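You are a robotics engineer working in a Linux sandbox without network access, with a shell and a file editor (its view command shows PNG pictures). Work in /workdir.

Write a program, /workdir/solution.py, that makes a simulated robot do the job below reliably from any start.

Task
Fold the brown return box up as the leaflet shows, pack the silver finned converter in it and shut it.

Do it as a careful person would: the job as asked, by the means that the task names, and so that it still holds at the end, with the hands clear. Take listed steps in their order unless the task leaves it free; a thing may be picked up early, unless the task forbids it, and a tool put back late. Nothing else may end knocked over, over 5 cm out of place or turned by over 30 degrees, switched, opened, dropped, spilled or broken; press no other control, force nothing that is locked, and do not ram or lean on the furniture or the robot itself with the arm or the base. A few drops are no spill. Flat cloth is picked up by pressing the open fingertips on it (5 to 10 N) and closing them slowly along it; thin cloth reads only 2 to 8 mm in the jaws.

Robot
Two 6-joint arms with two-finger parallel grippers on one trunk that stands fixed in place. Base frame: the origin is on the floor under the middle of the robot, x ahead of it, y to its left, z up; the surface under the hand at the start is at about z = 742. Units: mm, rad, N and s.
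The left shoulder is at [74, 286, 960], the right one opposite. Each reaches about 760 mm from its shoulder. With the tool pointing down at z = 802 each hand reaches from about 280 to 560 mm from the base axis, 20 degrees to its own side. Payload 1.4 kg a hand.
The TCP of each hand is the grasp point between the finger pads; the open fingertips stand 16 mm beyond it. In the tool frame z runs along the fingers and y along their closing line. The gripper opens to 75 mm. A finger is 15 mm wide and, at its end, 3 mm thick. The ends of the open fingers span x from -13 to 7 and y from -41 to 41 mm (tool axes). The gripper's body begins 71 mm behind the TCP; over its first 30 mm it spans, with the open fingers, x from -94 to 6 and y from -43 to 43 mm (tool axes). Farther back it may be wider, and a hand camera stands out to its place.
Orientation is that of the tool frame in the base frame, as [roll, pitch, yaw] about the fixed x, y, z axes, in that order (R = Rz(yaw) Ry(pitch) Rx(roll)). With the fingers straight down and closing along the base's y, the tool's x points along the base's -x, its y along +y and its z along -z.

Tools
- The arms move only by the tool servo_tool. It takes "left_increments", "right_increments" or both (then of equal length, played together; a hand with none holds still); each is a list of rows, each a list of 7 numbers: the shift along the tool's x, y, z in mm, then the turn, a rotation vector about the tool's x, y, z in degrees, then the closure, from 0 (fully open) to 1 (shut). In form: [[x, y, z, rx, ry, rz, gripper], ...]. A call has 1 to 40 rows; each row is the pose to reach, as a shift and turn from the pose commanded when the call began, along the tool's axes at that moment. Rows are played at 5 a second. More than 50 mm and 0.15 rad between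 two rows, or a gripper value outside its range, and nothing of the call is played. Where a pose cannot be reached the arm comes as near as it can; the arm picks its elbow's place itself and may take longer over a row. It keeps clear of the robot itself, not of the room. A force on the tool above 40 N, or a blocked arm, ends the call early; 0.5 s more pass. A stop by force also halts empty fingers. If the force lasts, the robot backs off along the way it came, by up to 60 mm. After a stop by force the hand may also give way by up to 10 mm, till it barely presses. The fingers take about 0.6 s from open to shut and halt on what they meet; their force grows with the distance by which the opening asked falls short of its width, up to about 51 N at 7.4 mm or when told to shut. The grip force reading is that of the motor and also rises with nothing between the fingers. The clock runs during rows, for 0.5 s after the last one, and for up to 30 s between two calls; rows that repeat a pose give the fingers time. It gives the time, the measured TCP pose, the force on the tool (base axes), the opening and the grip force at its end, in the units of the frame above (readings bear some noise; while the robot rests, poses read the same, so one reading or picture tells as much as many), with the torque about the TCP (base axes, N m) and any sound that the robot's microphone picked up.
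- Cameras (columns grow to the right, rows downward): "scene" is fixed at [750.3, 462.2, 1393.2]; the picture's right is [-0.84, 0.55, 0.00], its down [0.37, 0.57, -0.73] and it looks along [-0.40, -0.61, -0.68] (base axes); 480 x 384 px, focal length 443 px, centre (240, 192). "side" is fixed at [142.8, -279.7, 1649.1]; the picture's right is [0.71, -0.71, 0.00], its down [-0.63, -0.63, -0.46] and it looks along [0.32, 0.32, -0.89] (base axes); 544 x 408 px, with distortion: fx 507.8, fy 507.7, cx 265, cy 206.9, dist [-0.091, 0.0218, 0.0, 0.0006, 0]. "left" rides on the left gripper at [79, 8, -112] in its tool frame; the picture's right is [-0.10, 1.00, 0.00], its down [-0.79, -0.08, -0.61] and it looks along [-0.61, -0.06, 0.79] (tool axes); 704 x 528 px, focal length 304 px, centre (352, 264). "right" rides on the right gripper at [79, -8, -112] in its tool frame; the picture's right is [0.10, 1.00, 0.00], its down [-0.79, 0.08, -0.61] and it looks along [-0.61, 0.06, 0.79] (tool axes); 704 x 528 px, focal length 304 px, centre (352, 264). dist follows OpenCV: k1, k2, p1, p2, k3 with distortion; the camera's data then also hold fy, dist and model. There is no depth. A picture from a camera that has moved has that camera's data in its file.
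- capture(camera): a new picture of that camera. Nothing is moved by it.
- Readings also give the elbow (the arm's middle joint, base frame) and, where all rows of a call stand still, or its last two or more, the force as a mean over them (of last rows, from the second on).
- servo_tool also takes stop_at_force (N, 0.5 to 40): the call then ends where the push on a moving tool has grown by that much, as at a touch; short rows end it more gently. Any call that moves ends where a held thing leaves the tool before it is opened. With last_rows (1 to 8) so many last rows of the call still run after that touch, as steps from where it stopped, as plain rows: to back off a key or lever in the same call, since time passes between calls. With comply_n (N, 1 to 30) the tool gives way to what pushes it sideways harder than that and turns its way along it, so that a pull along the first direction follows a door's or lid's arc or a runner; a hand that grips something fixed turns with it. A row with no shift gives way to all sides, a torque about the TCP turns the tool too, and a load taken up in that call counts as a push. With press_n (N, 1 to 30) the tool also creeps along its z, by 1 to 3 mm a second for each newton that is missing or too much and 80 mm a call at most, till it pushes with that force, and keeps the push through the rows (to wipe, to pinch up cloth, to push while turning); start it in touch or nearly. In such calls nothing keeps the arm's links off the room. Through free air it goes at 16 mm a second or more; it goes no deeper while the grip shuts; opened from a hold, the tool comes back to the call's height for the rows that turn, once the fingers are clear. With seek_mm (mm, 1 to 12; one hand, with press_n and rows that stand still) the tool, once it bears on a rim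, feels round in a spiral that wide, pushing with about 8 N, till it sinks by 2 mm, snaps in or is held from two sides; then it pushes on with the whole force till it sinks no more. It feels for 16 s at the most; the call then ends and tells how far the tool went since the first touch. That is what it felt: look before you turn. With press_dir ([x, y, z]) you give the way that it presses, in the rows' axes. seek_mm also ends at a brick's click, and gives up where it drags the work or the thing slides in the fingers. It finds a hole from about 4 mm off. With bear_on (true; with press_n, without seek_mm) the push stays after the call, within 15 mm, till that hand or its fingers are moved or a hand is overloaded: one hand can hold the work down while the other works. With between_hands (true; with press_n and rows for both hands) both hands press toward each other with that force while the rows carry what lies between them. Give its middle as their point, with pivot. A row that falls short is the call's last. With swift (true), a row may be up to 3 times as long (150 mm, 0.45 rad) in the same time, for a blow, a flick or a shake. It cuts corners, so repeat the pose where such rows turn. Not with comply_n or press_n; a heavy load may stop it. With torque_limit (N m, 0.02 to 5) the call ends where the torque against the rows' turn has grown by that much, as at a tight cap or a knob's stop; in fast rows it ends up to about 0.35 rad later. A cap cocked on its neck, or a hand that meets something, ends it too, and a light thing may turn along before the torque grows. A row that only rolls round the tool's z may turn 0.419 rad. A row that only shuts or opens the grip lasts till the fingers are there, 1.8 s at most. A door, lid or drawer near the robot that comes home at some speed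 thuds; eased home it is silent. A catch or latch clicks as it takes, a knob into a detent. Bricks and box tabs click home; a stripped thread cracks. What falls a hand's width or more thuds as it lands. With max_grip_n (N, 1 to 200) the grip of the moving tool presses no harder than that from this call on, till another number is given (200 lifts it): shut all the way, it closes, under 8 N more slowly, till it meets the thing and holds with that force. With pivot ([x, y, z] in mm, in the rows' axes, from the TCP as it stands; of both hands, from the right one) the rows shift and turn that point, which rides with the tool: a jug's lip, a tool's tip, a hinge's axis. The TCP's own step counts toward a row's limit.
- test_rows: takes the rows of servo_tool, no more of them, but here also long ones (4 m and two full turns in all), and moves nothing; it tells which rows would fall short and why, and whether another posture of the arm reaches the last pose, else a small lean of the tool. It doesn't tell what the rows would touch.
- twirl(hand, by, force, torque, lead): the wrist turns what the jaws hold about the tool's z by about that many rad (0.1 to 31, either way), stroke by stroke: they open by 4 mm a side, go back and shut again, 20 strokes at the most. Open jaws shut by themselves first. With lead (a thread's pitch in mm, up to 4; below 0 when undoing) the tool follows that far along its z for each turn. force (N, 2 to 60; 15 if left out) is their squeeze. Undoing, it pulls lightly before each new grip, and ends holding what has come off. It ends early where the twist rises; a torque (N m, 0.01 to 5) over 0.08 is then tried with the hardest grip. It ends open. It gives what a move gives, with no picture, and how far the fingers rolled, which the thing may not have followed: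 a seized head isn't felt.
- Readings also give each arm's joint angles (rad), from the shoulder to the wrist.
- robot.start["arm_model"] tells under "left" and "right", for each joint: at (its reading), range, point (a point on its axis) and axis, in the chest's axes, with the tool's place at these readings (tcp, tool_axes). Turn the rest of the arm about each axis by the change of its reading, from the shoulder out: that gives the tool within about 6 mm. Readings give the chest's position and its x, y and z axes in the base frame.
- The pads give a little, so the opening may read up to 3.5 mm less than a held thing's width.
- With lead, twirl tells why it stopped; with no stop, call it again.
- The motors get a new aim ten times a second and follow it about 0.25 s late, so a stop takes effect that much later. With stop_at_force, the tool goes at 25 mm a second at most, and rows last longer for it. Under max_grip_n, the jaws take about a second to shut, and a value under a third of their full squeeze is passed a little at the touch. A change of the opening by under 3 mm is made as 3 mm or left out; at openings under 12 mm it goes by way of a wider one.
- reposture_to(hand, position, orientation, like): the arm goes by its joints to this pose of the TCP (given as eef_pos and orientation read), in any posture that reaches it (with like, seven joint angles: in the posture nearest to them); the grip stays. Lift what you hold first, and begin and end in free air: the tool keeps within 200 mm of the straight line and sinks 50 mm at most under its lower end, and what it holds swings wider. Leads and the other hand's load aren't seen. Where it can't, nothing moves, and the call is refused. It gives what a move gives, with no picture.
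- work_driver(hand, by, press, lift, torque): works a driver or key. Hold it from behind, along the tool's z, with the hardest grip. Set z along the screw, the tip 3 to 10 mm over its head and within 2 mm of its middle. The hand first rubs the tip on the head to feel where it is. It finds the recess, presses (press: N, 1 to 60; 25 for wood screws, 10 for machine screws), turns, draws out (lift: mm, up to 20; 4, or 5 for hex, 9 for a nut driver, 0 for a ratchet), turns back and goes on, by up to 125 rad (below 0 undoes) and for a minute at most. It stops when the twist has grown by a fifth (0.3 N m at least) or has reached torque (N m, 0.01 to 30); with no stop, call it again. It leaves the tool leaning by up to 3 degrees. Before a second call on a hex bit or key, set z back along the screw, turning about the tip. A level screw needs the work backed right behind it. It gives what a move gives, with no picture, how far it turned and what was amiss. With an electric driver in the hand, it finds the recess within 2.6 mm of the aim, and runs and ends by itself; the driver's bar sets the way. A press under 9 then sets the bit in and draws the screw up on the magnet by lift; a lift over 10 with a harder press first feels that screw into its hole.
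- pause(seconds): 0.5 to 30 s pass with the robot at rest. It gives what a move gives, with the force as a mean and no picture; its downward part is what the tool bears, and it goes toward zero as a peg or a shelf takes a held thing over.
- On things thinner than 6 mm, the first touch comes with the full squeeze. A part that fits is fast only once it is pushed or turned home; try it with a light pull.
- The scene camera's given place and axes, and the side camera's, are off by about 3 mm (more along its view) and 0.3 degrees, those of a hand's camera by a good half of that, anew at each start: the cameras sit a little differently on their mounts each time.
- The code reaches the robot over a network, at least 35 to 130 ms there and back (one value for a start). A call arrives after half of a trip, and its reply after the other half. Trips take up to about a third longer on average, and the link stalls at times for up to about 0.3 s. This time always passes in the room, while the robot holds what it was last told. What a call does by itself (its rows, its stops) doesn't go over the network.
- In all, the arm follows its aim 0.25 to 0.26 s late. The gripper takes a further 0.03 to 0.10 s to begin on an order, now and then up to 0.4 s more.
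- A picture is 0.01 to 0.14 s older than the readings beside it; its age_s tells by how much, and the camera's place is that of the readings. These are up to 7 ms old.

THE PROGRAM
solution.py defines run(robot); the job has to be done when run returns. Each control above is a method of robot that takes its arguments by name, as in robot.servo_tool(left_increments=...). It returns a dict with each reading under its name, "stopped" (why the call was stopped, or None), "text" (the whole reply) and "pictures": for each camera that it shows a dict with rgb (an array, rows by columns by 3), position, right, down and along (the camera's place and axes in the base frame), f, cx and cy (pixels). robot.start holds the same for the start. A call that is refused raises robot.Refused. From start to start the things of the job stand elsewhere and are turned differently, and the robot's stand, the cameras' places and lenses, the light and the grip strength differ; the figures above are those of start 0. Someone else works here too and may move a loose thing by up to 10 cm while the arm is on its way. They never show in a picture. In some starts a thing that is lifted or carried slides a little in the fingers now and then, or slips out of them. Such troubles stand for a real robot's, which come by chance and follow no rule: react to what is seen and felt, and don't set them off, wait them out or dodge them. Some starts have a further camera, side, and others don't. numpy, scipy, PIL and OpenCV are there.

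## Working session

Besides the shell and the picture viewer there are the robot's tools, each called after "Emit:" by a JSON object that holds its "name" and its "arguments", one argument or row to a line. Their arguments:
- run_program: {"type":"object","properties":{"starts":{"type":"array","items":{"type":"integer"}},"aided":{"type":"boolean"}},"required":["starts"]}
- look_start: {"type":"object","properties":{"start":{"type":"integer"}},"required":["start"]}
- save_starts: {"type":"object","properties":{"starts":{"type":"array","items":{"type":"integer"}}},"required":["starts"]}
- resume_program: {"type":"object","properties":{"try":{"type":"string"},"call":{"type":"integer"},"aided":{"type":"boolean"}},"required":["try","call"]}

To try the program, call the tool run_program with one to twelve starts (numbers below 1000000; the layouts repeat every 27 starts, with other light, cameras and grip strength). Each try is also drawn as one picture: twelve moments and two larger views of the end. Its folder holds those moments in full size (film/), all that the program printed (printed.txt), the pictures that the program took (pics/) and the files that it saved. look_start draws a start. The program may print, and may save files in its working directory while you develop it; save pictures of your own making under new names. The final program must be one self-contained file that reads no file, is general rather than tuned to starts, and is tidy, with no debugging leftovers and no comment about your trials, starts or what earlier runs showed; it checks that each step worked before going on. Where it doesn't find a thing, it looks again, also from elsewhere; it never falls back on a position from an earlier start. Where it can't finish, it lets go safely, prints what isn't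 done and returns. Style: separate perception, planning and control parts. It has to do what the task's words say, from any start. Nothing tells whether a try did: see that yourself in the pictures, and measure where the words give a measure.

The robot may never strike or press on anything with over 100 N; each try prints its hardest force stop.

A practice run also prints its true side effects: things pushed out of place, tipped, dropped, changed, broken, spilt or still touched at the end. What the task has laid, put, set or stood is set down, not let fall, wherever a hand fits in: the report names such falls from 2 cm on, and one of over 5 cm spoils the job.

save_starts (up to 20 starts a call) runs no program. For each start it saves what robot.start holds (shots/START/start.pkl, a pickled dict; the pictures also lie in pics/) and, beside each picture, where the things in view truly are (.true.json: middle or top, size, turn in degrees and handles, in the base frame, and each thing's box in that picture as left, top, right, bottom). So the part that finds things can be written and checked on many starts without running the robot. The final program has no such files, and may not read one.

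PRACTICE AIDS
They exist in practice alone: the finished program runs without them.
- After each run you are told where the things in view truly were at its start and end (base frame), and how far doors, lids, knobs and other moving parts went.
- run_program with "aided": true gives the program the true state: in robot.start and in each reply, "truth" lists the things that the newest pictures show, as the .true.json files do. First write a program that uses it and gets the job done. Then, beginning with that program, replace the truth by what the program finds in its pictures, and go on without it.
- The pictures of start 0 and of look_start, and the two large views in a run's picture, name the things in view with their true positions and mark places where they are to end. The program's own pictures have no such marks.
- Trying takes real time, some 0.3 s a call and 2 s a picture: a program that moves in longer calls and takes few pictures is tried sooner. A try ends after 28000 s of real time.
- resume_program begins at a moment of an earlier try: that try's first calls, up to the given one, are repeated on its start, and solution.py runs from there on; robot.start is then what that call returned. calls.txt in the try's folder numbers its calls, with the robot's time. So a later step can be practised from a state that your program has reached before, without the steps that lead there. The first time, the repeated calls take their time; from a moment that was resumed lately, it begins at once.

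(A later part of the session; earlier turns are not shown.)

Emit:
{"name": "run_program", "arguments": {
  "starts": [27,28,33,39,52,53],
  "aided": true
}}

```text
start 27: the program ran to its end; ended at 832 s after 395 calls; force stops 0; side effects: none; picture: runs/068_start27/film.png
truly, at the start (base frame, mm): brown return box middle [394.0, -33.0, 741.0], turned -93.0 degrees; silver finned converter middle [377.0, -201.0, 752.0], turned -158.0 degrees; brown return box inside top [396.0, -33.0, 743.0], turned -93.0 degrees; brown return box left front ear middle [330.0, 71.0, 741.0], turned to -0.0 degrees (shut 90.0, open 0.0); brown return box left side middle [400.0, 67.0, 741.0], turned to 0.0 degrees (shut 90.0, open 0.0); brown return box front wall middle [326.0, -30.0, 741.0], turned to -0.0 degrees (shut 90.0, open 0.0); brown return box wall top middle [303.0, -28.0, 741.0], turned to -0.0 degrees (shut 90.0, open 0.0); brown return box inner wall middle [282.0, -27.0, 741.0], turned to 0.0 degrees (shut 90.0, open 0.0); brown return box right front ear middle [319.0, -130.0, 741.0], turned to -0.0 degrees (shut 90.0, open 0.0); brown return box right side middle [388.0, -134.0, 741.0], turned to 0.0 degrees (shut 90.0, open 0.0); brown return box left back ear middle [467.0, 63.0, 741.0], turned to 0.0 degrees (shut 90.0, open 0.0); burnt fan middle [279.0, -330.0, 754.0], turned -96.0 degrees; tray middle [410.0, -310.0, 754.0], turned -90.0 degrees; brown return box right back ear middle [456.0, -137.0, 741.0], turned to 0.0 degrees (shut 90.0, open 0.0); brown return box back wall middle [462.0, -37.0, 741.0], turned to 0.0 degrees (shut 90.0, open 0.0); brown return box left lid wing middle [532.0, 49.0, 741.0], turned to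 0.0 degrees (shut 90.0, open 0.0)
truly, at the end (base frame, mm): brown return box middle [368.0, 66.0, 744.0], turned -2.0 degrees; silver finned converter middle [533.0, -202.0, 752.0], turned 179.0 degrees; brown return box inside top [368.0, 68.0, 745.0], turned -2.0 degrees; brown return box back wall middle [371.0, 134.0, 746.0], turned to 0.3 degrees (shut 90.0, open 0.0); brown return box lid middle [373.0, 197.0, 749.0], turned to 0.8 degrees (shut 90.0, open 0.0); brown return box left back ear middle [270.0, 132.0, 759.0], turned to -41.6 degrees (shut 90.0, open 0.0); brown return box left lid wing middle [283.0, 203.0, 749.0], turned to 0.5 degrees (shut 90.0, open 0.0); brown return box left side middle [281.0, 69.0, 761.0], turned to 73.6 degrees (shut 90.0, open 0.0); brown return box lid flap middle [376.0, 256.0, 752.0], turned to 0.4 degrees (shut 90.0, open 0.0); brown return box right back ear middle [475.0, 116.0, 760.0], turned to -64.4 degrees (shut 90.0, open 0.0); brown return box right side middle [454.0, 62.0, 763.0], turned to 75.8 degrees (shut 90.0, open 0.0); brown return box right lid wing middle [464.0, 196.0, 750.0], turned to 0.4 degrees (shut 90.0, open 0.0); brown return box left front ear middle [301.0, 20.0, 766.0], turned to 85.1 degrees (shut 90.0, open 0.0); brown return box inner wall middle [364.0, -14.0, 777.0], turned to 54.9 degrees (shut 90.0, open 0.0); brown return box right front ear middle [429.0, 15.0, 767.0], turned to 85.2 degrees (shut 90.0, open 0.0); brown return box front wall middle [365.0, -1.0, 748.0], turned to 21.0 degrees (shut 90.0, open 0.0)
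truly, parts that move: brown return box left front ear turns from 90 (shut) to 0 (open) degrees: -0 at the start, -1.7 to 159.2 on the way, 85.1 at the end; brown return box left side turns from 90 (shut) to 0 (open) degrees: 0 at the start, -0.1 to 135.2 on the way, 73.6 at the end; brown return box front wall turns from 90 (shut) to 0 (open) degrees: -0 at the start, -0.6 to 92.6 on the way, 21 at the end; brown return box wall top turns from 90 (shut) to 0 (open) degrees: -0 at the start, -0 to 77.4 on the way, 42.8 at the end; brown return box inner wall turns from 90 (shut) to 0 (open) degrees: 0 at the start, 0 to 121 on the way, 54.9 at the end; brown return box right front ear turns from 90 (shut) to 0 (open) degrees: -0 at the start, -0.5 to 159.3 on the way, 85.2 at the end; brown return box right side turns from 90 (shut) to 0 (open) degrees: 0 at the start, -0.1 to 134.4 on the way, 75.8 at the end; brown return box left back ear turns from 90 (shut) to 0 (open) degrees: 0 at the start, -101.2 to 0.3 on the way, -41.6 at the end
.3] misfit 0.01 err [-8.7, 3.4, 0.9] rs 80/83 rbe -70/-74 
== 6 prop the right side on its back ear: ok, attempts 1, call 210, t 417
  look 18 (call 216) [359.0, 59.9, 0.4] misfit 0.01 err [-8.8, 3.2, 1.4] ls 69/70 lfe 0/-1 
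  look 19 (call 219) [357.5, 62.1, -0.3] misfit 0.01 err [-8.3, 5.2, 1.5] ls 69/70 lfe 0/-1 
  look 20 (call 226) [357.1, 61.7, -0.3] misfit 0.01 err [-8.7, 4.8, 1.5] ls 69/70 lfe 46/46 
  look 21 (call 233) [356.4, 61.7, 0.3] misfit 0.01 err [-8.6, 5.4, 1.7] ls 69/70 lfe 88/85 
== 7 fold in the left front ear: ok, attempts 2, call 233, t 485
  look 22 (call 240) [356.4, 62.5, -0.3] misfit 0.01 err [-8.6, 4.3, 1.8] ls 80/82 lbe -52/-54 
== 8 prop the left side on its back ear: ok, attempts 1, call 240, t 506
  look 23 (call 246) [356.4, 62.5, -0.3] misfit 0.00 err [-8.8, 4.3, 1.3] ls 78/75 rs 78/76 lbe -52/-53 rbe -65/-65 
  look 24 (call 256) [357.9, 67.6, 88.7] misfit 0.01 err [-9.2, 5.6, 0.9] ls 71/70 rs 77/? lbe -38/-37 rbe -65/? 
== 9 turn the box crosswise: ok, attempts 1, call 256, t 540
  look 25 (call 258) [357.2, 69.6, 88.9] misfit 0.00 err [-10.0, 7.8, 1.3] ls 70/70 rs 77/76 lbe -36/-37 rbe -65/-64 fw 0/2 wt 0/1 iw 0/? 
  look 26 (call 262) [355.7, 70.3, 89.4] misfit 0.01 err [-11.1, 7.5, 1.8] ls 79/80 rs 78/83 lbe -35/-36 rbe -65/-65 fw 0/1 wt 0/1 iw 0/? 
  look 27 (call 272) [357.6, 70.3, 89.2] misfit 0.01 err [-9.2, 6.3, 1.4] ls 79/80 rs 78/83 lbe -35/-36 rbe -66/-67 fw 36/37 wt 2/1 iw 0/? 
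== 10 lift the front wall: ok, attempts 1, call 272, t 574
  look 28 (call 284) [356.2, 70.3, 89.6] misfit 0.02 err [-10.6, 6.3, 1.8] ls 80/81 rs 78/83 lbe -39/-40 rbe -66/-67 fw 53/52 wt 33/30 iw 8/13 
== 11 crease the front wall's top: ok, attempts 1, call 284, t 599
  look 29 (call 312) [357.6, 69.4, 89.4] misfit 0.01 err [-9.2, 5.0, 1.3] ls 81/81 rs 82/83 lbe -39/-40 rbe -66/-67 fw 53/53 wt 42/36 iw 66/71 
   STOP call 327 stopped in row 6 (right hand): the held thing left the tool; the commanded pose is now the measured one
  look 30 (call 340) [359.1, 70.9, 89.4] misfit 0.01 err [-8.7, 5.1, 1.8] ls 81/81 rs 82/83 lbe -40/-41 rbe -66/-65 fw 24/24 wt 42/41 iw 66/42 
  look 31 (call 366) [359.1, 71.7, 89.0] misfit 0.01 err [-8.7, 5.7, 1.1] ls 81/81 rs 82/83 lbe -42/-42 rbe -66/-65 fw 16/17 wt 42/42 iw 66/50 
  look 32 (call 392) [359.1, 72.9, 89.0] misfit 0.01 err [-8.7, 6.7, 1.4] ls 81/81 rs 82/83 lbe -42/-42 rbe -66/-65 fw 18/21 wt 42/43 iw 66/55 
== 12 roll the inner wall in and lock its tabs: FAILED, attempts 3, call 392, t 825

start 28: the program ran to its end; ended at 857 s after 431 calls; force stops 0; side effects: pk box front is still touched; pk box roll is still touched; pk box inner is still touched; picture: runs/068_start28/film.png
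truly, at the start (base frame, mm): brown return box middle [386.0, 92.0, 741.0], turned -77.0 degrees; silver finned converter middle [328.0, -132.0, 752.0], turned 17.0 degrees; brown return box inside top [387.0, 93.0, 743.0], turned -77.0 degrees; brown return box left side middle [364.0, 191.0, 741.0], turned to 0.0 degrees (shut 90.0, open 0.0); brown return box left front ear middle [296.0, 175.0, 741.0], turned to -0.0 degrees (shut 90.0, open 0.0); brown return box left back ear middle [430.0, 205.0, 741.0], turned to 0.0 degrees (shut 90.0, open 0.0); brown return box front wall middle [319.0, 77.0, 741.0], turned to -0.0 degrees (shut 90.0, open 0.0); brown return box wall top middle [297.0, 73.0, 741.0], turned to -0.0 degrees (shut 90.0, open 0.0); brown return box back wall middle [452.0, 107.0, 741.0], turned to 0.0 degrees (shut 90.0, open 0.0); brown return box right front ear middle [340.0, -21.0, 741.0], turned to -0.0 degrees (shut 90.0, open 0.0); brown return box inner wall middle [276.0, 68.0, 741.0], turned to 0.0 degrees (shut 90.0, open 0.0); brown return box left lid wing middle [497.0, 209.0, 741.0], turned to 0.0 degrees (shut 90.0, open 0.0); brown return box right side middle [408.0, -6.0, 741.0], turned to 0.0 degrees (shut 90.0, open 0.0); brown return box lid middle [514.0, 121.0, 741.0], turned to 0.0 degrees (shut 90.0, open 0.0); burnt fan middle [279.0, -280.0, 754.0], turned -96.0 degrees; brown return box right back ear middle [473.0, 9.0, 741.0], turned to 0.0 degrees (shut 90.0, open 0.0)
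truly, at the end (base frame, mm): brown return box middle [436.0, -258.0, 890.0], turned 0.0 degrees; silver finned converter middle [552.0, -155.0, 752.0], turned 1.0 degrees; brown return box inside top [436.0, -256.0, 890.0], turned 0.0 degrees; brown return box front wall middle [435.0, -305.0, 940.0], turned to 3.8 degrees (shut 90.0, open 0.0); brown return box inner wall middle [435.0, -303.0, 968.0], turned to 92.6 degrees (shut 90.0, open 0.0); brown return box wall top middle [435.0, -319.0, 957.0], turned to 14.9 degrees (shut 90.0, open 0.0); brown return box left front ear middle [369.0, -274.0, 941.0], turned to 85.5 degrees (shut 90.0, open 0.0); brown return box right front ear middle [501.0, -273.0, 943.0], turned to 85.2 degrees (shut 90.0, open 0.0); brown return box left side middle [348.0, -246.0, 901.0], turned to 69.7 degrees (shut 90.0, open 0.0); brown return box right side middle [524.0, -245.0, 904.0], turned to 69.9 degrees (shut 90.0, open 0.0); brown return box back wall middle [436.0, -208.0, 844.0], turned to 9.8 degrees (shut 90.0, open 0.0); brown return box left back ear middle [332.0, -209.0, 854.0], turned to -51.5 degrees (shut 90.0, open 0.0); brown return box right back ear middle [543.0, -212.0, 861.0], turned to -67.2 degrees (shut 90.0, open 0.0); brown return box lid middle [437.0, -153.0, 814.0], turned to 11.1 degrees (shut 90.0, open 0.0); tray middle [410.0, -260.0, 754.0], turned -90.0 degrees; brown return box left lid wing middle [346.0, -151.0, 812.0], turned to 0.9 degrees (shut 90.0, open 0.0)
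truly, parts that move: brown return box left side turns from 90 (shut) to 0 (open) degrees: 0 at the start, -0.1 to 135.3 on the way, 69.7 at the end; brown return box left front ear turns from 90 (shut) to 0 (open) degrees: -0 at the start, -2 to 160 on the way, 85.5 at the end; brown return box left back ear turns from 90 (shut) to 0 (open) degrees: 0 at the start, -101.2 to 0.3 on the way, -51.5 at the end; brown return box front wall turns from 90 (shut) to 0 (open) degrees: -0 at the start, -0 to 92.7 on the way, 3.8 at the end; brown return box wall top turns from 90 (shut) to 0 (open) degrees: -0 at the start, -0 to 68.7 on the way, 14.9 at the end; brown return box back wall turns from 90 (shut) to 0 (open) degrees: 0 at the start, -9.4 to 19.3 on the way, 9.8 at the end; brown return box right front ear turns from 90 (shut) to 0 (open) degrees: -0 at the start, -1.6 to 159.3 on the way, 85.2 at the end; brown return box inner wall turns from 90 (shut) to 0 (open) degrees: 0 at the start, 0 to 120.1 on the way, 92.6 at the end
6.8, 3.0] misfit 0.01 err [5.6, -1.8, -0.9] ls 80/81 lbe -55/-55 
== 8 prop the left side on its back ear: ok, attempts 1, call 279, t 559
  look 28 (call 285) [361.4, 96.8, 3.0] misfit 0.01 err [5.2, -1.6, -0.9] ls 80/76 rs 80/77 lbe -56/-54 rbe -66/-66 
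  look 29 (call 295) [364.8, 70.9, 70.5] misfit 0.01 err [4.8, 0.3, -0.5] ls 73/76 rs 80/76 lbe -47/-47 rbe -67/? 
  look 30 (call 297) [364.8, 70.9, 70.5] misfit 0.01 err [4.8, 0.3, -0.5] ls 73/76 rs 80/76 lbe -46/-47 rbe -67/? 
  look 31 (call 307) [365.0, 61.3, 90.0] misfit 0.01 err [4.9, -1.8, -0.9] ls 74/74 rs 80/? lbe -43/-42 rbe -67/? 
== 9 turn the box crosswise: ok, attempts 2, call 307, t 613
  look 32 (call 309) [364.6, 64.6, 90.1] misfit 0.00 err [4.6, 1.4, -0.9] ls 74/74 rs 79/76 lbe -40/-42 rbe -66/-65 fw 0/1 wt 0/0 iw 0/? 
  look 33 (call 312) [364.6, 64.6, 90.6] misfit 0.01 err [5.0, 0.8, -0.3] ls 79/81 rs 79/83 lbe -40/-40 rbe -66/-65 fw 0/1 wt 0/0 iw 0/? 
  look 34 (call 322) [365.3, 66.7, 91.2] misfit 0.01 err [4.9, -0.1, -0.6] ls 79/81 rs 81/84 lbe -40/-41 rbe -66/-69 fw 36/37 wt 2/1 iw 0/? 
== 10 lift the front wall: ok, attempts 1, call 322, t 645
  look 35 (call 337) [364.9, 68.2, 91.6] misfit 0.01 err [4.5, 1.2, 0.1] ls 79/81 rs 81/84 lbe -40/-41 rbe -67/-69 fw 53/53 wt 33/34 iw 8/3 
== 11 crease the front wall's top: ok, attempts 1, call 337, t 672
   STOP call 349 stopped in row 13 (right hand): the held thing left the tool; the commanded pose is now the measured one
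   STOP call 352 stopped in row 10 (right hand): the held thing left the tool; the commanded pose is now the measured one
  look 36 (call 370) [366.1, 67.0, 91.6] misfit 0.01 err [5.5, 0.2, -0.2] ls 79/81 rs 82/83 lbe -40/-41 rbe -68/-68 fw 53/53 wt 42/38 iw 66/71 
   STOP call 377 stopped in row 3 (right hand): the held thing left the tool; the commanded pose is now the measured one
  look 37 (call 398) [474.7, -5.0, 157.6] misfit 0.11 err [122.3, 35.6, 69.5] ls 79/70 rs 82/70 lbe -7/-52 rbe 73/? fw 53/0 wt 41/15 iw 0/93 fl 0/36 
Trying to roll the inner wall in and lock its tabs: the right hand cannot reach there.
Looking again: the box is not to be seen.
  look 39 (call 416) [536.9, -83.0, 154.6] misfit 0.15 err [102.5, 56.0, 64.8] ls 64/70 rs 100/70 lbe -39/-52 rbe 3/? fw 53/4 wt 34/15 iw 0/93 bw 0/10 lid 0/11 fl 0/17 
Trying to roll the inner wall in and lock its tabs: the box has moved.
Looking again: the box is not to be seen.
== 12 roll the inner wall in and lock its tabs: FAILED, attempts 3, call 431, t 857

start 33: the program ran to its end; ended at 512 s after 265 calls; force stops 0; side effects: none; picture: runs/068_start33/film.png
truly, at the start (base frame, mm): brown return box middle [496.0, 118.0, 741.0], turned -121.0 degrees; silver finned converter middle [385.0, -67.0, 753.0], turned 74.0 degrees; brown return box inside top [497.0, 117.0, 743.0], turned -121.0 degrees; brown return box inner wall middle [399.0, 176.0, 741.0], turned to 0.0 degrees (shut 90.0, open 0.0); burnt fan middle [379.0, -180.0, 754.0], turned -96.0 degrees; brown return box wall top middle [418.0, 165.0, 741.0], turned to -0.0 degrees (shut 90.0, open 0.0); brown return box front wall middle [437.0, 153.0, 741.0], turned to -0.0 degrees (shut 90.0, open 0.0);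 brown return box left front ear middle [488.0, 240.0, 741.0], turned to -0.0 degrees (shut 90.0, open 0.0); brown return box right front ear middle [384.0, 68.0, 741.0], turned to -0.0 degrees (shut 90.0, open 0.0); brown return box right side middle [444.0, 32.0, 741.0], turned to 0.0 degrees (shut 90.0, open 0.0); brown return box right back ear middle [501.0, -3.0, 741.0], turned to 0.0 degrees (shut 90.0, open 0.0); tray middle [509.0, -160.0, 754.0], turned -90.0 degrees; white dust filter middle [379.0, -285.0, 747.0], turned -87.0 degrees; brown return box left side middle [548.0, 204.0, 741.0], turned to 0.0 degrees (shut 90.0, open 0.0); brown return box right lid wing middle [563.0, -28.0, 741.0], turned to 0.0 degrees (shut 90.0, open 0.0); brown return box back wall middle [554.0, 83.0, 741.0], turned to 0.0 degrees (shut 90.0, open 0.0)
truly, at the end (base frame, mm): brown return box middle [378.0, 95.0, 741.0], turned -98.0 degrees; silver finned converter middle [567.0, -54.0, 752.0], turned 6.0 degrees; brown return box inside top [379.0, 95.0, 743.0], turned -98.0 degrees; brown return box left side middle [389.0, 183.0, 760.0], turned to 70.0 degrees (shut 90.0, open 0.0); brown return box left front ear middle [321.0, 192.0, 759.0], turned to -1.2 degrees (shut 90.0, open 0.0); brown return box left back ear middle [456.0, 174.0, 759.0], turned to -1.2 degrees (shut 90.0, open 0.0); brown return box front wall middle [310.0, 104.0, 742.0], turned to 0.2 degrees (shut 90.0, open 0.0); brown return box wall top middle [288.0, 107.0, 742.0], turned to -0.0 degrees (shut 90.0, open 0.0); brown return box back wall middle [445.0, 86.0, 742.0], turned to 0.2 degrees (shut 90.0, open 0.0); brown return box inner wall middle [266.0, 110.0, 742.0], turned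 to -0.0 degrees (shut 90.0, open 0.0); brown return box left lid wing middle [522.0, 167.0, 742.0], turned to 0.1 degrees (shut 90.0, open 0.0); brown return box right side middle [364.0, -4.0, 742.0], turned to 0.9 degrees (shut 90.0, open 0.0); brown return box right front ear middle [296.0, 5.0, 742.0], turned to 0.2 degrees (shut 90.0, open 0.0); burnt fan middle [379.0, -180.0, 754.0], turned -96.0 degrees; brown return box lid middle [508.0, 78.0, 742.0], turned to -0.1 degrees (shut 90.0, open 0.0); brown return box right back ear middle [431.0, -13.0, 742.0], turned to 0.5 degrees (shut 90.0, open 0.0)
truly, parts that move: brown return box inner wall turns from 90 (shut) to 0 (open) degrees: 0 at the start, 0 to 0 on the way, -0 at the end; brown return box wall top turns from 90 (shut) to 0 (open) degrees: -0 at the start, -0 to -0 on the way, -0 at the end; brown return box front wall turns from 90 (shut) to 0 (open) degrees: -0 at the start, -0 to 0.3 on the way, 0.2 at the end; brown return box left front ear turns from 90 (shut) to 0 (open) degrees: -0 at the start, -1.9 to -0 on the way, -1.2 at the end; brown return box right front ear turns from 90 (shut) to 0 (open) degrees: -0 at the start, -0 to 0.2 on the way, 0.2 at the end; brown return box right side turns from 90 (shut) to 0 (open) degrees: 0 at the start, -0.1 to 0.9 on the way, 0.9 at the end; brown return box right back ear turns from 90 (shut) to 0 (open) degrees: 0 at the start, 0 to 0.6 on the way, 0.5 at the end; brown return box left side turns from 90 (shut) to 0 (open) degrees: 0 at the start, -0.1 to 135.2 on the way, 70 at the end
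trip [287.6, 727.6, -85.5, 349.5] {'left': [-0.7, 0.0, 0.3, 3.5, 1.4, -1.6, -0.3, -1.5, 15.2], 'right': [1.0, -0.1, 0.8, -0.8, 0.1, 0.9, -0.3, 1.1, 15.4]}
  look 1 (call 100) [486.3, 126.7, -30.2] misfit 0.01 err [-9.5, 8.7, 1.0]  
== 0 find the blank and calibrate the arms on it: ok, attempts 1, call 100, t 178
  look 2 (call 111) [484.8, 193.4, -29.6] misfit 0.01 err [-11.6, 9.4, 1.0]  
  converter 3 [381.0, -63.6, 75.0] score 2.62 true ([385.0, -67.0, 753.0], 74.0, 1)
  converter 4 [372.6, -57.9, 76.0] score 3.65 true ([385.0, -67.0, 753.0], 74.0, 1)
  converter 5 [555.6, -47.2, 2.0] score 2.61 true ([563.0, -48.0, 752.0], 0.0, 0)
  look 6 (call 141) [484.8, 193.4, -29.6] misfit 0.01 err [-11.6, 9.4, 1.0]  
== 1 put the converter out of the way: ok, attempts 2, call 141, t 259
  look 7 (call 152) [363.5, 111.2, -10.5] misfit 0.02 err [-14.5, 6.6, 1.6]  
  look 8 (call 163) [359.0, 104.5, -7.1] misfit 0.02 err [-16.2, 7.9, 2.7]  
  look 9 (call 174) [363.2, 104.2, -6.0] misfit 0.02 err [-15.4, 7.6, 1.5]  
  look 10 (call 185) [362.3, 104.2, -5.7] misfit 0.02 err [-16.1, 7.2, 1.6]  
== 2 lay the blank straight: ok, attempts 4, call 185, t 350
  look 11 (call 187) [365.3, 104.2, -5.7] misfit 0.01 err [-13.1, 7.2, 1.6] ls 5/0 
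  look 12 (call 190) [364.3, 104.2, -5.7] misfit 0.02 err [-14.1, 7.2, 1.6] ls 5/0 
  look 13 (call 201) [364.0, 107.2, -5.7] misfit 0.01 err [-14.8, 9.8, 1.5] ls 69/70 
== 3 fold up the left side: ok, attempts 1, call 201, t 382
  look 14 (call 207) [365.1, 103.4, -5.9] misfit 0.01 err [-13.9, 5.4, 1.1] rs 7/1 
  look 15 (call 210) [364.4, 103.4, -5.9] misfit 0.02 err [-14.6, 5.8, 1.3] rs 7/1 
   STOP call 214 stopped in row 10 (right hand): the arm was blocked (hand on something outside); the commanded pose is now the
Trying to fold up the right side: stopped in row 10 (right hand): the arm was blocked (hand on something outside); the commanded pose is now the measured one.
  look 16 (call 224) [365.2, 105.2, -5.9] misfit 0.01 err [-14.2, 6.8, 1.6] rs 2/1 
  look 17 (call 226) [365.2, 104.9, -5.9] misfit 0.01 err [-14.2, 6.5, 1.6] rs 3/1 
  look 18 (call 229) [365.2, 104.9, -5.9] misfit 0.03 err [-14.2, 6.5, 1.6] rs 3/1 
  look 19 (call 240) [364.8, 101.9, -5.9] misfit 0.02 err [-13.8, 5.3, 1.6] rs 9/0 
  look 20 (call 251) [364.0, 100.4, -5.9] misfit 0.01 err [-14.0, 5.2, 1.8] rs 9/0 
  look 21 (call 262) [363.3, 100.4, -5.9] misfit 0.01 err [-14.5, 5.0, 1.8] rs 9/1 
== 4 fold up the right side: FAILED, attempts 3, call 262, t 507

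start 39: the program ran to its end; ended at 254 s after 156 calls; force stops 0; side effects: none; picture: runs/068_start39/film.png
truly, at the start (base frame, mm): brown return box middle [310.0, 163.0, 741.0], turned -64.0 degrees; silver finned converter middle [240.0, -25.0, 752.0], turned 63.0 degrees; brown return box inside top [312.0, 163.0, 743.0], turned -64.0 degrees; brown return box right front ear middle [291.0, 42.0, 741.0], turned to -0.0 degrees (shut 90.0, open 0.0); brown return box right side middle [353.0, 72.0, 741.0], turned to 0.0 degrees (shut 90.0, open 0.0); brown return box left side middle [267.0, 253.0, 741.0], turned to 0.0 degrees (shut 90.0, open 0.0); brown return box left back ear middle [328.0, 282.0, 741.0], turned to 0.0 degrees (shut 90.0, open 0.0); brown return box inner wall middle [208.0, 114.0, 741.0], turned to 0.0 degrees (shut 90.0, open 0.0); brown return box wall top middle [228.0, 124.0, 741.0], turned to -0.0 degrees (shut 90.0, open 0.0); brown return box front wall middle [248.0, 133.0, 741.0], turned to -0.0 degrees (shut 90.0, open 0.0); burnt fan middle [229.0, -180.0, 754.0], turned -96.0 degrees; brown return box left front ear middle [204.0, 223.0, 741.0], turned to -0.0 degrees (shut 90.0, open 0.0); brown return box left lid wing middle [392.0, 302.0, 741.0], turned to 0.0 degrees (shut 90.0, open 0.0); brown return box back wall middle [372.0, 192.0, 741.0], turned to 0.0 degrees (shut 90.0, open 0.0); tray middle [360.0, -160.0, 754.0], turned -90.0 degrees; brown return box right back ear middle [414.0, 101.0, 741.0], turned to 0.0 degrees (shut 90.0, open 0.0)
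truly, at the end (base frame, mm): brown return box middle [310.0, 163.0, 741.0], turned -64.0 degrees; silver finned converter middle [240.0, -25.0, 752.0], turned 63.0 degrees; brown return box inside top [312.0, 163.0, 743.0], turned -64.0 degrees; brown return box right front ear middle [291.0, 42.0, 741.0], turned to -0.0 degrees (shut 90.0, open 0.0); brown return box left back ear middle [328.0, 282.0, 741.0], turned to 0.0 degrees (shut 90.0, open 0.0); brown return box left side middle [267.0, 253.0, 741.0], turned to 0.0 degrees (shut 90.0, open 0.0); brown return box right side middle [353.0, 72.0, 741.0], turned to 0.0 degrees (shut 90.0, open 0.0); brown return box left lid wing middle [392.0, 302.0, 741.0], turned to 0.0 degrees (shut 90.0, open 0.0); brown return box left front ear middle [204.0, 223.0, 741.0], turned to -0.0 degrees (shut 90.0, open 0.0); brown return box inner wall middle [208.0, 114.0, 741.0], turned to 0.0 degrees (shut 90.0, open 0.0); brown return box wall top middle [228.0, 124.0, 741.0], turned to -0.0 degrees (shut 90.0, open 0.0); brown return box front wall middle [248.0, 133.0, 741.0], turned to -0.0 degrees (shut 90.0, open 0.0); black test lead middle [345.0, 473.0, 744.0]; burnt fan middle [229.0, -180.0, 754.0], turned -96.0 degrees; tray middle [360.0, -160.0, 754.0], turned -90.0 degrees; brown return box back wall middle [372.0, 192.0, 741.0], turned to 0.0 degrees (shut 90.0, open 0.0)
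truly, parts that move: brown return box right front ear turns from 90 (shut) to 0 (open) degrees: -0 at the start, -0 to -0 on the way, -0 at the end; brown return box right side turns from 90 (shut) to 0 (open) degrees: 0 at the start, 0 to 0 on the way, 0 at the end; brown return box left side turns from 90 (shut) to 0 (open) degrees: 0 at the start, 0 to 0 on the way, 0 at the end; brown return box left back ear turns from 90 (shut) to 0 (open) degrees: 0 at the start, 0 to 0 on the way, 0 at the end; brown return box inner wall turns from 90 (shut) to 0 (open) degrees: 0 at the start, 0 to 0 on the way, 0 at the end; brown return box wall top turns from 90 (shut) to 0 (open) degrees: -0 at the start, -0 to -0 on the way, -0 at the end; brown return box front wall turns from 90 (shut) to 0 (open) degrees: -0 at the start, -0 to -0 on the way, -0 at the end; brown return box left front ear turns from 90 (shut) to 0 (open) degrees: -0 at the start, -0 to -0 on the way, -0 at the end
  sightings 44 misses [2.3, 4.1, 5.1]
  strip [144.1, 594.1, -89.2, 345.8] {'left': [-0.3, 0.2, 0.5, 1.5, 1.1, -3.2, -1.2, 2.1, 18.4], 'right': [0.3, 0.3, 0.6, -0.7, -1.2, 3.9, -1.0, -1.1, 17.9]}
  look 1 (call 100) [300.9, 169.0, 26.2] misfit 0.01 err [-9.1, 6.4, 0.5]  
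== 0 find the blank and calibrate the arms on it: ok, attempts 1, call 100, t 171
  converter 2 [234.7, -22.0, 63.0] score 2.68 true ([240.0, -25.0, 752.0], 63.0, 0)
Trying to put the converter out of the way: the converter is out of reach.
  look 3 (call 108) [300.9, 169.0, 26.2] misfit 0.01 err [-9.1, 6.4, 0.5]  
  converter 4 [235.3, -21.9, 63.0] score 2.62 true ([240.0, -25.0, 752.0], 63.0, 0)
Trying to put the converter out of the way: the converter is out of reach.
  look 5 (call 116) [301.2, 169.0, 26.2] misfit 0.01 err [-8.8, 6.4, 0.5]  
  converter 6 [235.3, -23.1, 63.0] score 2.64 true ([240.0, -25.0, 752.0], 63.0, 0)
Trying to put the converter out of the way: the converter is out of reach.
  look 7 (call 124) [300.8, 168.7, 26.2] misfit 0.01 err [-9.2, 6.1, 0.5]  
  converter 8 [234.6, -22.3, 63.0] score 2.73 true ([240.0, -25.0, 752.0], 63.0, 0)
Trying to put the converter out of the way: the converter is out of reach.
  look 9 (call 132) [301.5, 168.7, 26.2] misfit 0.01 err [-8.5, 6.1, 0.5]  
  converter 10 [235.2, -22.2, 63.0] score 2.63 true ([240.0, -25.0, 752.0], 63.0, 0)
Trying to put the converter out of the way: the converter is out of reach.
  look 11 (call 140) [300.8, 169.3, 26.0] misfit 0.01 err [-9.2, 6.7, 0.3]  
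  converter 12 [231.8, -20.0, 63.0] score 2.60 true ([240.0, -25.0, 752.0], 63.0, 0)
Trying to put the converter out of the way: the converter is out of reach.
  look 13 (call 148) [300.8, 169.0, 26.0] misfit 0.01 err [-9.2, 6.4, 0.3]  
  converter 14 [232.5, -19.9, 63.0] score 2.64 true ([240.0, -25.0, 752.0], 63.0, 0)
Trying to put the converter out of the way: the converter is out of reach.
  look 15 (call 156) [300.8, 169.0, 26.0] misfit 0.01 err [-9.2, 6.4, 0.3]  
== 1 put the converter out of the way: FAILED, attempts 6, call 156, t 254

start 52: the program ran to its end; ended at 481 s after 281 calls; force stops 1, the hardest at 40 N; side effects: none; picture: runs/068_start52/film.png
truly, at the start (base frame, mm): brown return box middle [390.0, 11.0, 741.0], turned -102.0 degrees; silver finned converter middle [369.0, -142.0, 752.0], turned -13.0 degrees; brown return box inside top [392.0, 10.0, 743.0], turned -102.0 degrees; brown return box right front ear middle [301.0, -73.0, 741.0], turned to -0.0 degrees (shut 90.0, open 0.0); brown return box right side middle [369.0, -88.0, 741.0], turned to 0.0 degrees (shut 90.0, open 0.0); burnt fan middle [329.0, -279.0, 754.0], turned -96.0 degrees; brown return box inner wall middle [280.0, 34.0, 741.0], turned to 0.0 degrees (shut 90.0, open 0.0); brown return box wall top middle [301.0, 30.0, 741.0], turned to -0.0 degrees (shut 90.0, open 0.0); brown return box left front ear middle [343.0, 123.0, 741.0], turned to -0.0 degrees (shut 90.0, open 0.0); brown return box right back ear middle [435.0, -102.0, 741.0], turned to 0.0 degrees (shut 90.0, open 0.0); brown return box front wall middle [323.0, 25.0, 741.0], turned to -0.0 degrees (shut 90.0, open 0.0); brown return box left side middle [411.0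, 109.0, 741.0], turned to 0.0 degrees (shut 90.0, open 0.0); tray middle [460.0, -260.0, 754.0], turned -90.0 degrees; brown return box right lid wing middle [502.0, -105.0, 741.0], turned to 0.0 degrees (shut 90.0, open 0.0); brown return box back wall middle [457.0, -4.0, 741.0], turned to 0.0 degrees (shut 90.0, open 0.0); brown return box left back ear middle [477.0, 95.0, 741.0], turned to 0.0 degrees (shut 90.0, open 0.0)
truly, at the end (base frame, mm): brown return box middle [373.0, 94.0, 741.0], turned -96.0 degrees; silver finned converter middle [564.0, -153.0, 752.0], turned 0.0 degrees; brown return box inside top [374.0, 94.0, 743.0], turned -96.0 degrees; brown return box left front ear middle [314.0, 190.0, 759.0], turned to -1.3 degrees (shut 90.0, open 0.0); brown return box left side middle [382.0, 182.0, 759.0], turned to 69.6 degrees (shut 90.0, open 0.0); brown return box right side middle [362.0, -6.0, 741.0], turned to 0.0 degrees (shut 90.0, open 0.0); brown return box right front ear middle [293.0, 2.0, 742.0], turned to 0.3 degrees (shut 90.0, open 0.0); brown return box right back ear middle [429.0, -13.0, 742.0], turned to 0.3 degrees (shut 90.0, open 0.0); brown return box left back ear middle [449.0, 175.0, 759.0], turned to -1.3 degrees (shut 90.0, open 0.0); black test lead middle [444.0, 374.0, 744.0]; brown return box front wall middle [305.0, 102.0, 742.0], turned to 0.5 degrees (shut 90.0, open 0.0); brown return box wall top middle [283.0, 104.0, 742.0], turned to -0.0 degrees (shut 90.0, open 0.0); brown return box inner wall middle [261.0, 106.0, 742.0], turned to -0.0 degrees (shut 90.0, open 0.0); brown return box right lid wing middle [496.0, -10.0, 742.0], turned to 0.1 degrees (shut 90.0, open 0.0); brown return box back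 wall middle [441.0, 87.0, 742.0], turned to 0.1 degrees (shut 90.0, open 0.0); burnt fan middle [329.0, -279.0, 754.0], turned -96.0 degrees
truly, parts that move: brown return box right front ear turns from 90 (shut) to 0 (open) degrees: -0 at the start, -0 to 0.3 on the way, 0.3 at the end; brown return box right side turns from 90 (shut) to 0 (open) degrees: 0 at the start, -0.1 to 1.4 on the way, 0 at the end; brown return box inner wall turns from 90 (shut) to 0 (open) degrees: 0 at the start, 0 to 0 on the way, -0 at the end; brown return box wall top turns from 90 (shut) to 0 (open) degrees: -0 at the start, -0 to -0 on the way, -0 at the end; brown return box left front ear turns from 90 (shut) to 0 (open) degrees: -0 at the start, -1.5 to 0.4 on the way, -1.3 at the end; brown return box right back ear turns from 90 (shut) to 0 (open) degrees: 0 at the start, 0 to 0.3 on the way, 0.3 at the end; brown return box front wall turns from 90 (shut) to 0 (open) degrees: -0 at the start, -0 to 0.5 on the way, 0.5 at the end; brown return box left side turns from 90 (shut) to 0 (open) degrees: 0 at the start, -0.1 to 135 on the way, 69.6 at the end
0 
  look 12 (call 190) [361.8, 90.8, -5.9] misfit 0.01 err [-9.4, 1.6, 0.5] ls 3/0 
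  look 13 (call 201) [361.0, 93.0, -5.1] misfit 0.01 err [-10.8, 2.8, 1.3] ls 69/70 
== 3 fold up the left side: ok, attempts 1, call 201, t 350
  look 14 (call 207) [354.7, 92.3, -5.9] misfit 0.07 err [-17.3, 1.5, 0.5] rs 4/0 
  look 15 (call 210) [355.4, 92.6, -5.9] misfit 0.08 err [-16.6, 1.8, 0.5] rs 6/0 
   STOP call 214 stopped in row 10 (right hand): the arm was blocked (hand on something outside); the commanded pose is now the
Trying to fold up the right side: stopped in row 10 (right hand): the arm was blocked (hand on something outside); the commanded pose is now the measured one.
  look 16 (call 224) [360.2, 91.9, -5.9] misfit 0.04 err [-11.8, 2.1, 0.5] rs 3/1 
  look 17 (call 226) [360.5, 91.9, -5.5] misfit 0.05 err [-11.5, 2.1, 0.9] rs 3/1 
  look 18 (call 229) [357.5, 91.9, -5.5] misfit 0.07 err [-14.5, 2.1, 0.9] rs 4/1 
   STOP call 233 stopped in row 10 (right hand): the arm was blocked (hand on something outside); the commanded pose is now the
Trying to fold up the right side: stopped in row 10 (right hand): the arm was blocked (hand on something outside); the commanded pose is now the measured one.
  look 19 (call 243) [362.0, 91.9, -6.1] misfit 0.03 err [-10.2, 1.5, 0.5] rs 1/0 
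  look 20 (call 245) [362.0, 91.6, -6.3] misfit 0.03 err [-10.2, 1.2, 0.4] rs 4/0 
  look 21 (call 248) [360.4, 91.6, -6.3] misfit 0.06 err [-11.8, 1.4, 0.4] rs 4/0 
   STOP call 252 stopped in row 10 (right hand): the arm was blocked (hand on something outside); the commanded pose is now the
Trying to fold up the right side: stopped in row 10 (right hand): the arm was blocked (hand on something outside); the commanded pose is now the measured one.
  look 22 (call 262) [361.6, 96.1, -5.5] misfit 0.03 err [-11.4, 2.3, 0.9] rs 4/1 
  look 23 (call 264) [362.4, 96.1, -5.5] misfit 0.04 err [-10.6, 2.3, 0.9] rs 4/1 
  look 24 (call 267) [362.4, 95.4, -6.2] misfit 0.05 err [-10.6, 1.6, 0.2] rs 4/1 
   STOP call 271 stopped in row 10 (left hand): the force on the tool passed its limit at 40 N (the readings are from after the
Trying to fold up the right side: stopped in row 10 (left hand): the force on the tool passed its limit at 40 N (the readings are from after the stop) (hand on the other arm); the commanded pose is now the measured one.
  look 25 (call 281) [361.7, 96.1, -5.8] misfit 0.03 err [-11.3, 1.9, 0.6] rs 1/0 
== 4 fold up the right side: FAILED, attempts 3, call 281, t 481

start 53: the program ran to its end; ended at 364 s after 208 calls; force stops 0; side effects: none; picture: runs/068_start53/film.png
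truly, at the start (base frame, mm): brown return box middle [396.0, 202.0, 741.0], turned -121.0 degrees; silver finned converter middle [383.0, 12.0, 752.0], turned -143.0 degrees; brown return box inside top [397.0, 201.0, 743.0], turned -121.0 degrees; new fan middle [345.0, -459.0, 754.0], turned -86.0 degrees; blue charger middle [355.0, -285.0, 795.0], turned -90.0 degrees; brown return box wall top middle [318.0, 249.0, 741.0], turned to 0.0 degrees (shut 90.0, open 0.0); brown return box inner wall middle [299.0, 260.0, 741.0], turned to 0.0 degrees (shut 90.0, open 0.0); brown return box front wall middle [337.0, 237.0, 741.0], turned to -0.0 degrees (shut 90.0, open 0.0); grey finger guard middle [230.0, -335.0, 746.0], turned -92.0 degrees; brown return box left front ear middle [388.0, 323.0, 741.0], turned to 0.0 degrees (shut 90.0, open 0.0); brown return box right front ear middle [284.0, 152.0, 741.0], turned to -0.0 degrees (shut 90.0, open 0.0); brown return box left side middle [448.0, 288.0, 741.0], turned to 0.0 degrees (shut 90.0, open 0.0); brown return box right side middle [343.0, 115.0, 741.0], turned to 0.0 degrees (shut 90.0, open 0.0); brown return box back wall middle [454.0, 166.0, 741.0], turned to -0.0 degrees (shut 90.0, open 0.0); white dust filter middle [230.0, -235.0, 747.0], turned -87.0 degrees; brown return box left back ear middle [505.0, 252.0, 741.0], turned to 0.0 degrees (shut 90.0, open 0.0)
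truly, at the end (base frame, mm): brown return box middle [370.0, 143.0, 741.0], turned -104.0 degrees; silver finned converter middle [546.0, -9.0, 752.0], turned -170.0 degrees; brown return box inside top [371.0, 143.0, 743.0], turned -104.0 degrees; brown return box left front ear middle [327.0, 258.0, 742.0], turned to 0.0 degrees (shut 90.0, open 0.0); tray middle [360.0, -110.0, 754.0], turned -90.0 degrees; brown return box right side middle [346.0, 46.0, 742.0], turned to 0.4 degrees (shut 90.0, open 0.0); brown return box left side middle [394.0, 241.0, 742.0], turned to 0.5 degrees (shut 90.0, open 0.0); brown return box right back ear middle [411.0, 30.0, 742.0], turned to 0.3 degrees (shut 90.0, open 0.0); brown return box right front ear middle [278.0, 63.0, 742.0], turned to 0.0 degrees (shut 90.0, open 0.0); burnt fan middle [229.0, -129.0, 754.0], turned -96.0 degrees; brown return box left back ear middle [459.0, 225.0, 742.0], turned to 0.3 degrees (shut 90.0, open 0.0); brown return box right lid wing middle [478.0, 24.0, 742.0], turned to 0.2 degrees (shut 90.0, open 0.0); brown return box front wall middle [303.0, 160.0, 742.0], turned to 0.3 degrees (shut 90.0, open 0.0); brown return box wall top middle [282.0, 165.0, 742.0], turned to 0.0 degrees (shut 90.0, open 0.0); brown return box inner wall middle [260.0, 171.0, 742.0], turned to 0.0 degrees (shut 90.0, open 0.0); brown return box back wall middle [436.0, 127.0, 742.0], turned to 0.1 degrees (shut 90.0, open 0.0)
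truly, parts that move: brown return box wall top turns from 90 (shut) to 0 (open) degrees: 0 at the start, 0 to 0 on the way, 0 at the end; brown return box inner wall turns from 90 (shut) to 0 (open) degrees: 0 at the start, 0 to 0 on the way, 0 at the end; brown return box front wall turns from 90 (shut) to 0 (open) degrees: -0 at the start, -0 to 0.3 on the way, 0.3 at the end; brown return box left front ear turns from 90 (shut) to 0 (open) degrees: 0 at the start, 0 to 0 on the way, 0 at the end; brown return box right front ear turns from 90 (shut) to 0 (open) degrees: -0 at the start, -0 to -0 on the way, 0 at the end; brown return box left side turns from 90 (shut) to 0 (open) degrees: 0 at the start, 0 to 0.5 on the way, 0.5 at the end; brown return box right side turns from 90 (shut) to 0 (open) degrees: 0 at the start, 0 to 0.4 on the way, 0.4 at the end; brown return box back wall turns from 90 (shut) to 0 (open) degrees: -0 at the start, -0 to 0.3 on the way, 0.1 at the end
  sightings 40 misses [2.5, 4.0, 5.7]
  strip [140.4, 605.4, -48.6, 386.4] {'left': [0.1, 0.0, 0.5, 1.0, -0.7, 2.7, 0.3, -2.3, 17.3], 'right': [-0.4, 0.3, 0.4, 1.6, 0.1, 0.4, 0.6, 0.6, 16.1]}
  look 1 (call 100) [387.9, 199.6, -31.2] misfit 0.01 err [-7.9, -2.0, 0.2]  
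== 0 find the blank and calibrate the arms on it: ok, attempts 1, call 100, t 164
  converter 2 [381.9, 7.9, 36.0] score 2.76 true ([383.0, 12.0, 752.0], -143.0, 0)
  converter 3 [382.8, 20.3, 36.0] score 3.02 true ([383.0, 12.0, 752.0], -143.0, 0)
  converter 4 [534.0, -10.7, -1.0] score 2.69 true ([533.0, 1.0, 752.0], -180.0, 0)
  look 5 (call 131) [388.6, 202.6, -31.6] misfit 0.01 err [-6.6, -2.4, 0.4]  
== 1 put the converter out of the way: ok, attempts 1, call 131, t 213
  look 6 (call 142) [363.8, 153.4, -21.4] misfit 0.01 err [-6.2, -2.6, 0.1]  
  look 7 (call 153) [361.2, 145.9, -18.2] misfit 0.01 err [-7.2, -1.9, -0.1]  
  look 8 (call 164) [362.7, 140.4, -15.4] misfit 0.01 err [-6.9, -2.4, -0.0]  
  look 9 (call 175) [362.4, 141.4, -15.4] misfit 0.01 err [-7.2, -1.6, -0.1]  
  look 10 (call 186) [362.4, 141.0, -14.7] misfit 0.01 err [-7.2, -2.2, -0.1]  
  look 11 (call 197) [362.4, 141.4, -14.4] misfit 0.01 err [-7.4, -1.6, -0.2]  
  look 12 (call 208) [363.0, 141.4, -13.9] misfit 0.01 err [-6.6, -2.0, -0.2]  
== 2 lay the blank straight: FAILED, attempts 6, call 208, t 364
```

```bash
cat /tmp/mon.txt | paste - - - | cut -c1-170 | awk 'NR%3==0'
```

```text
18:08:38	Mem:            3984        2146        1594          13         469        1838	 18:08:38 up  8:58,  0 users,  load average: 0.15, 0.24, 0.17
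18:14:38	Mem:            3984        1693        2062          13         456        2290	 18:14:38 up  9:04,  0 users,  load average: 0.08, 0.30, 0.25
18:20:38	Mem:            3984        1014        2892          13         305        2970	 18:20:38 up  9:10,  0 users,  load average: 0.07, 0.16, 0.20
18:26:38	Mem:            3984         700        3239          13         272        3283	 18:26:38 up  9:16,  0 users,  load average: 0.10, 0.10, 0.15
```

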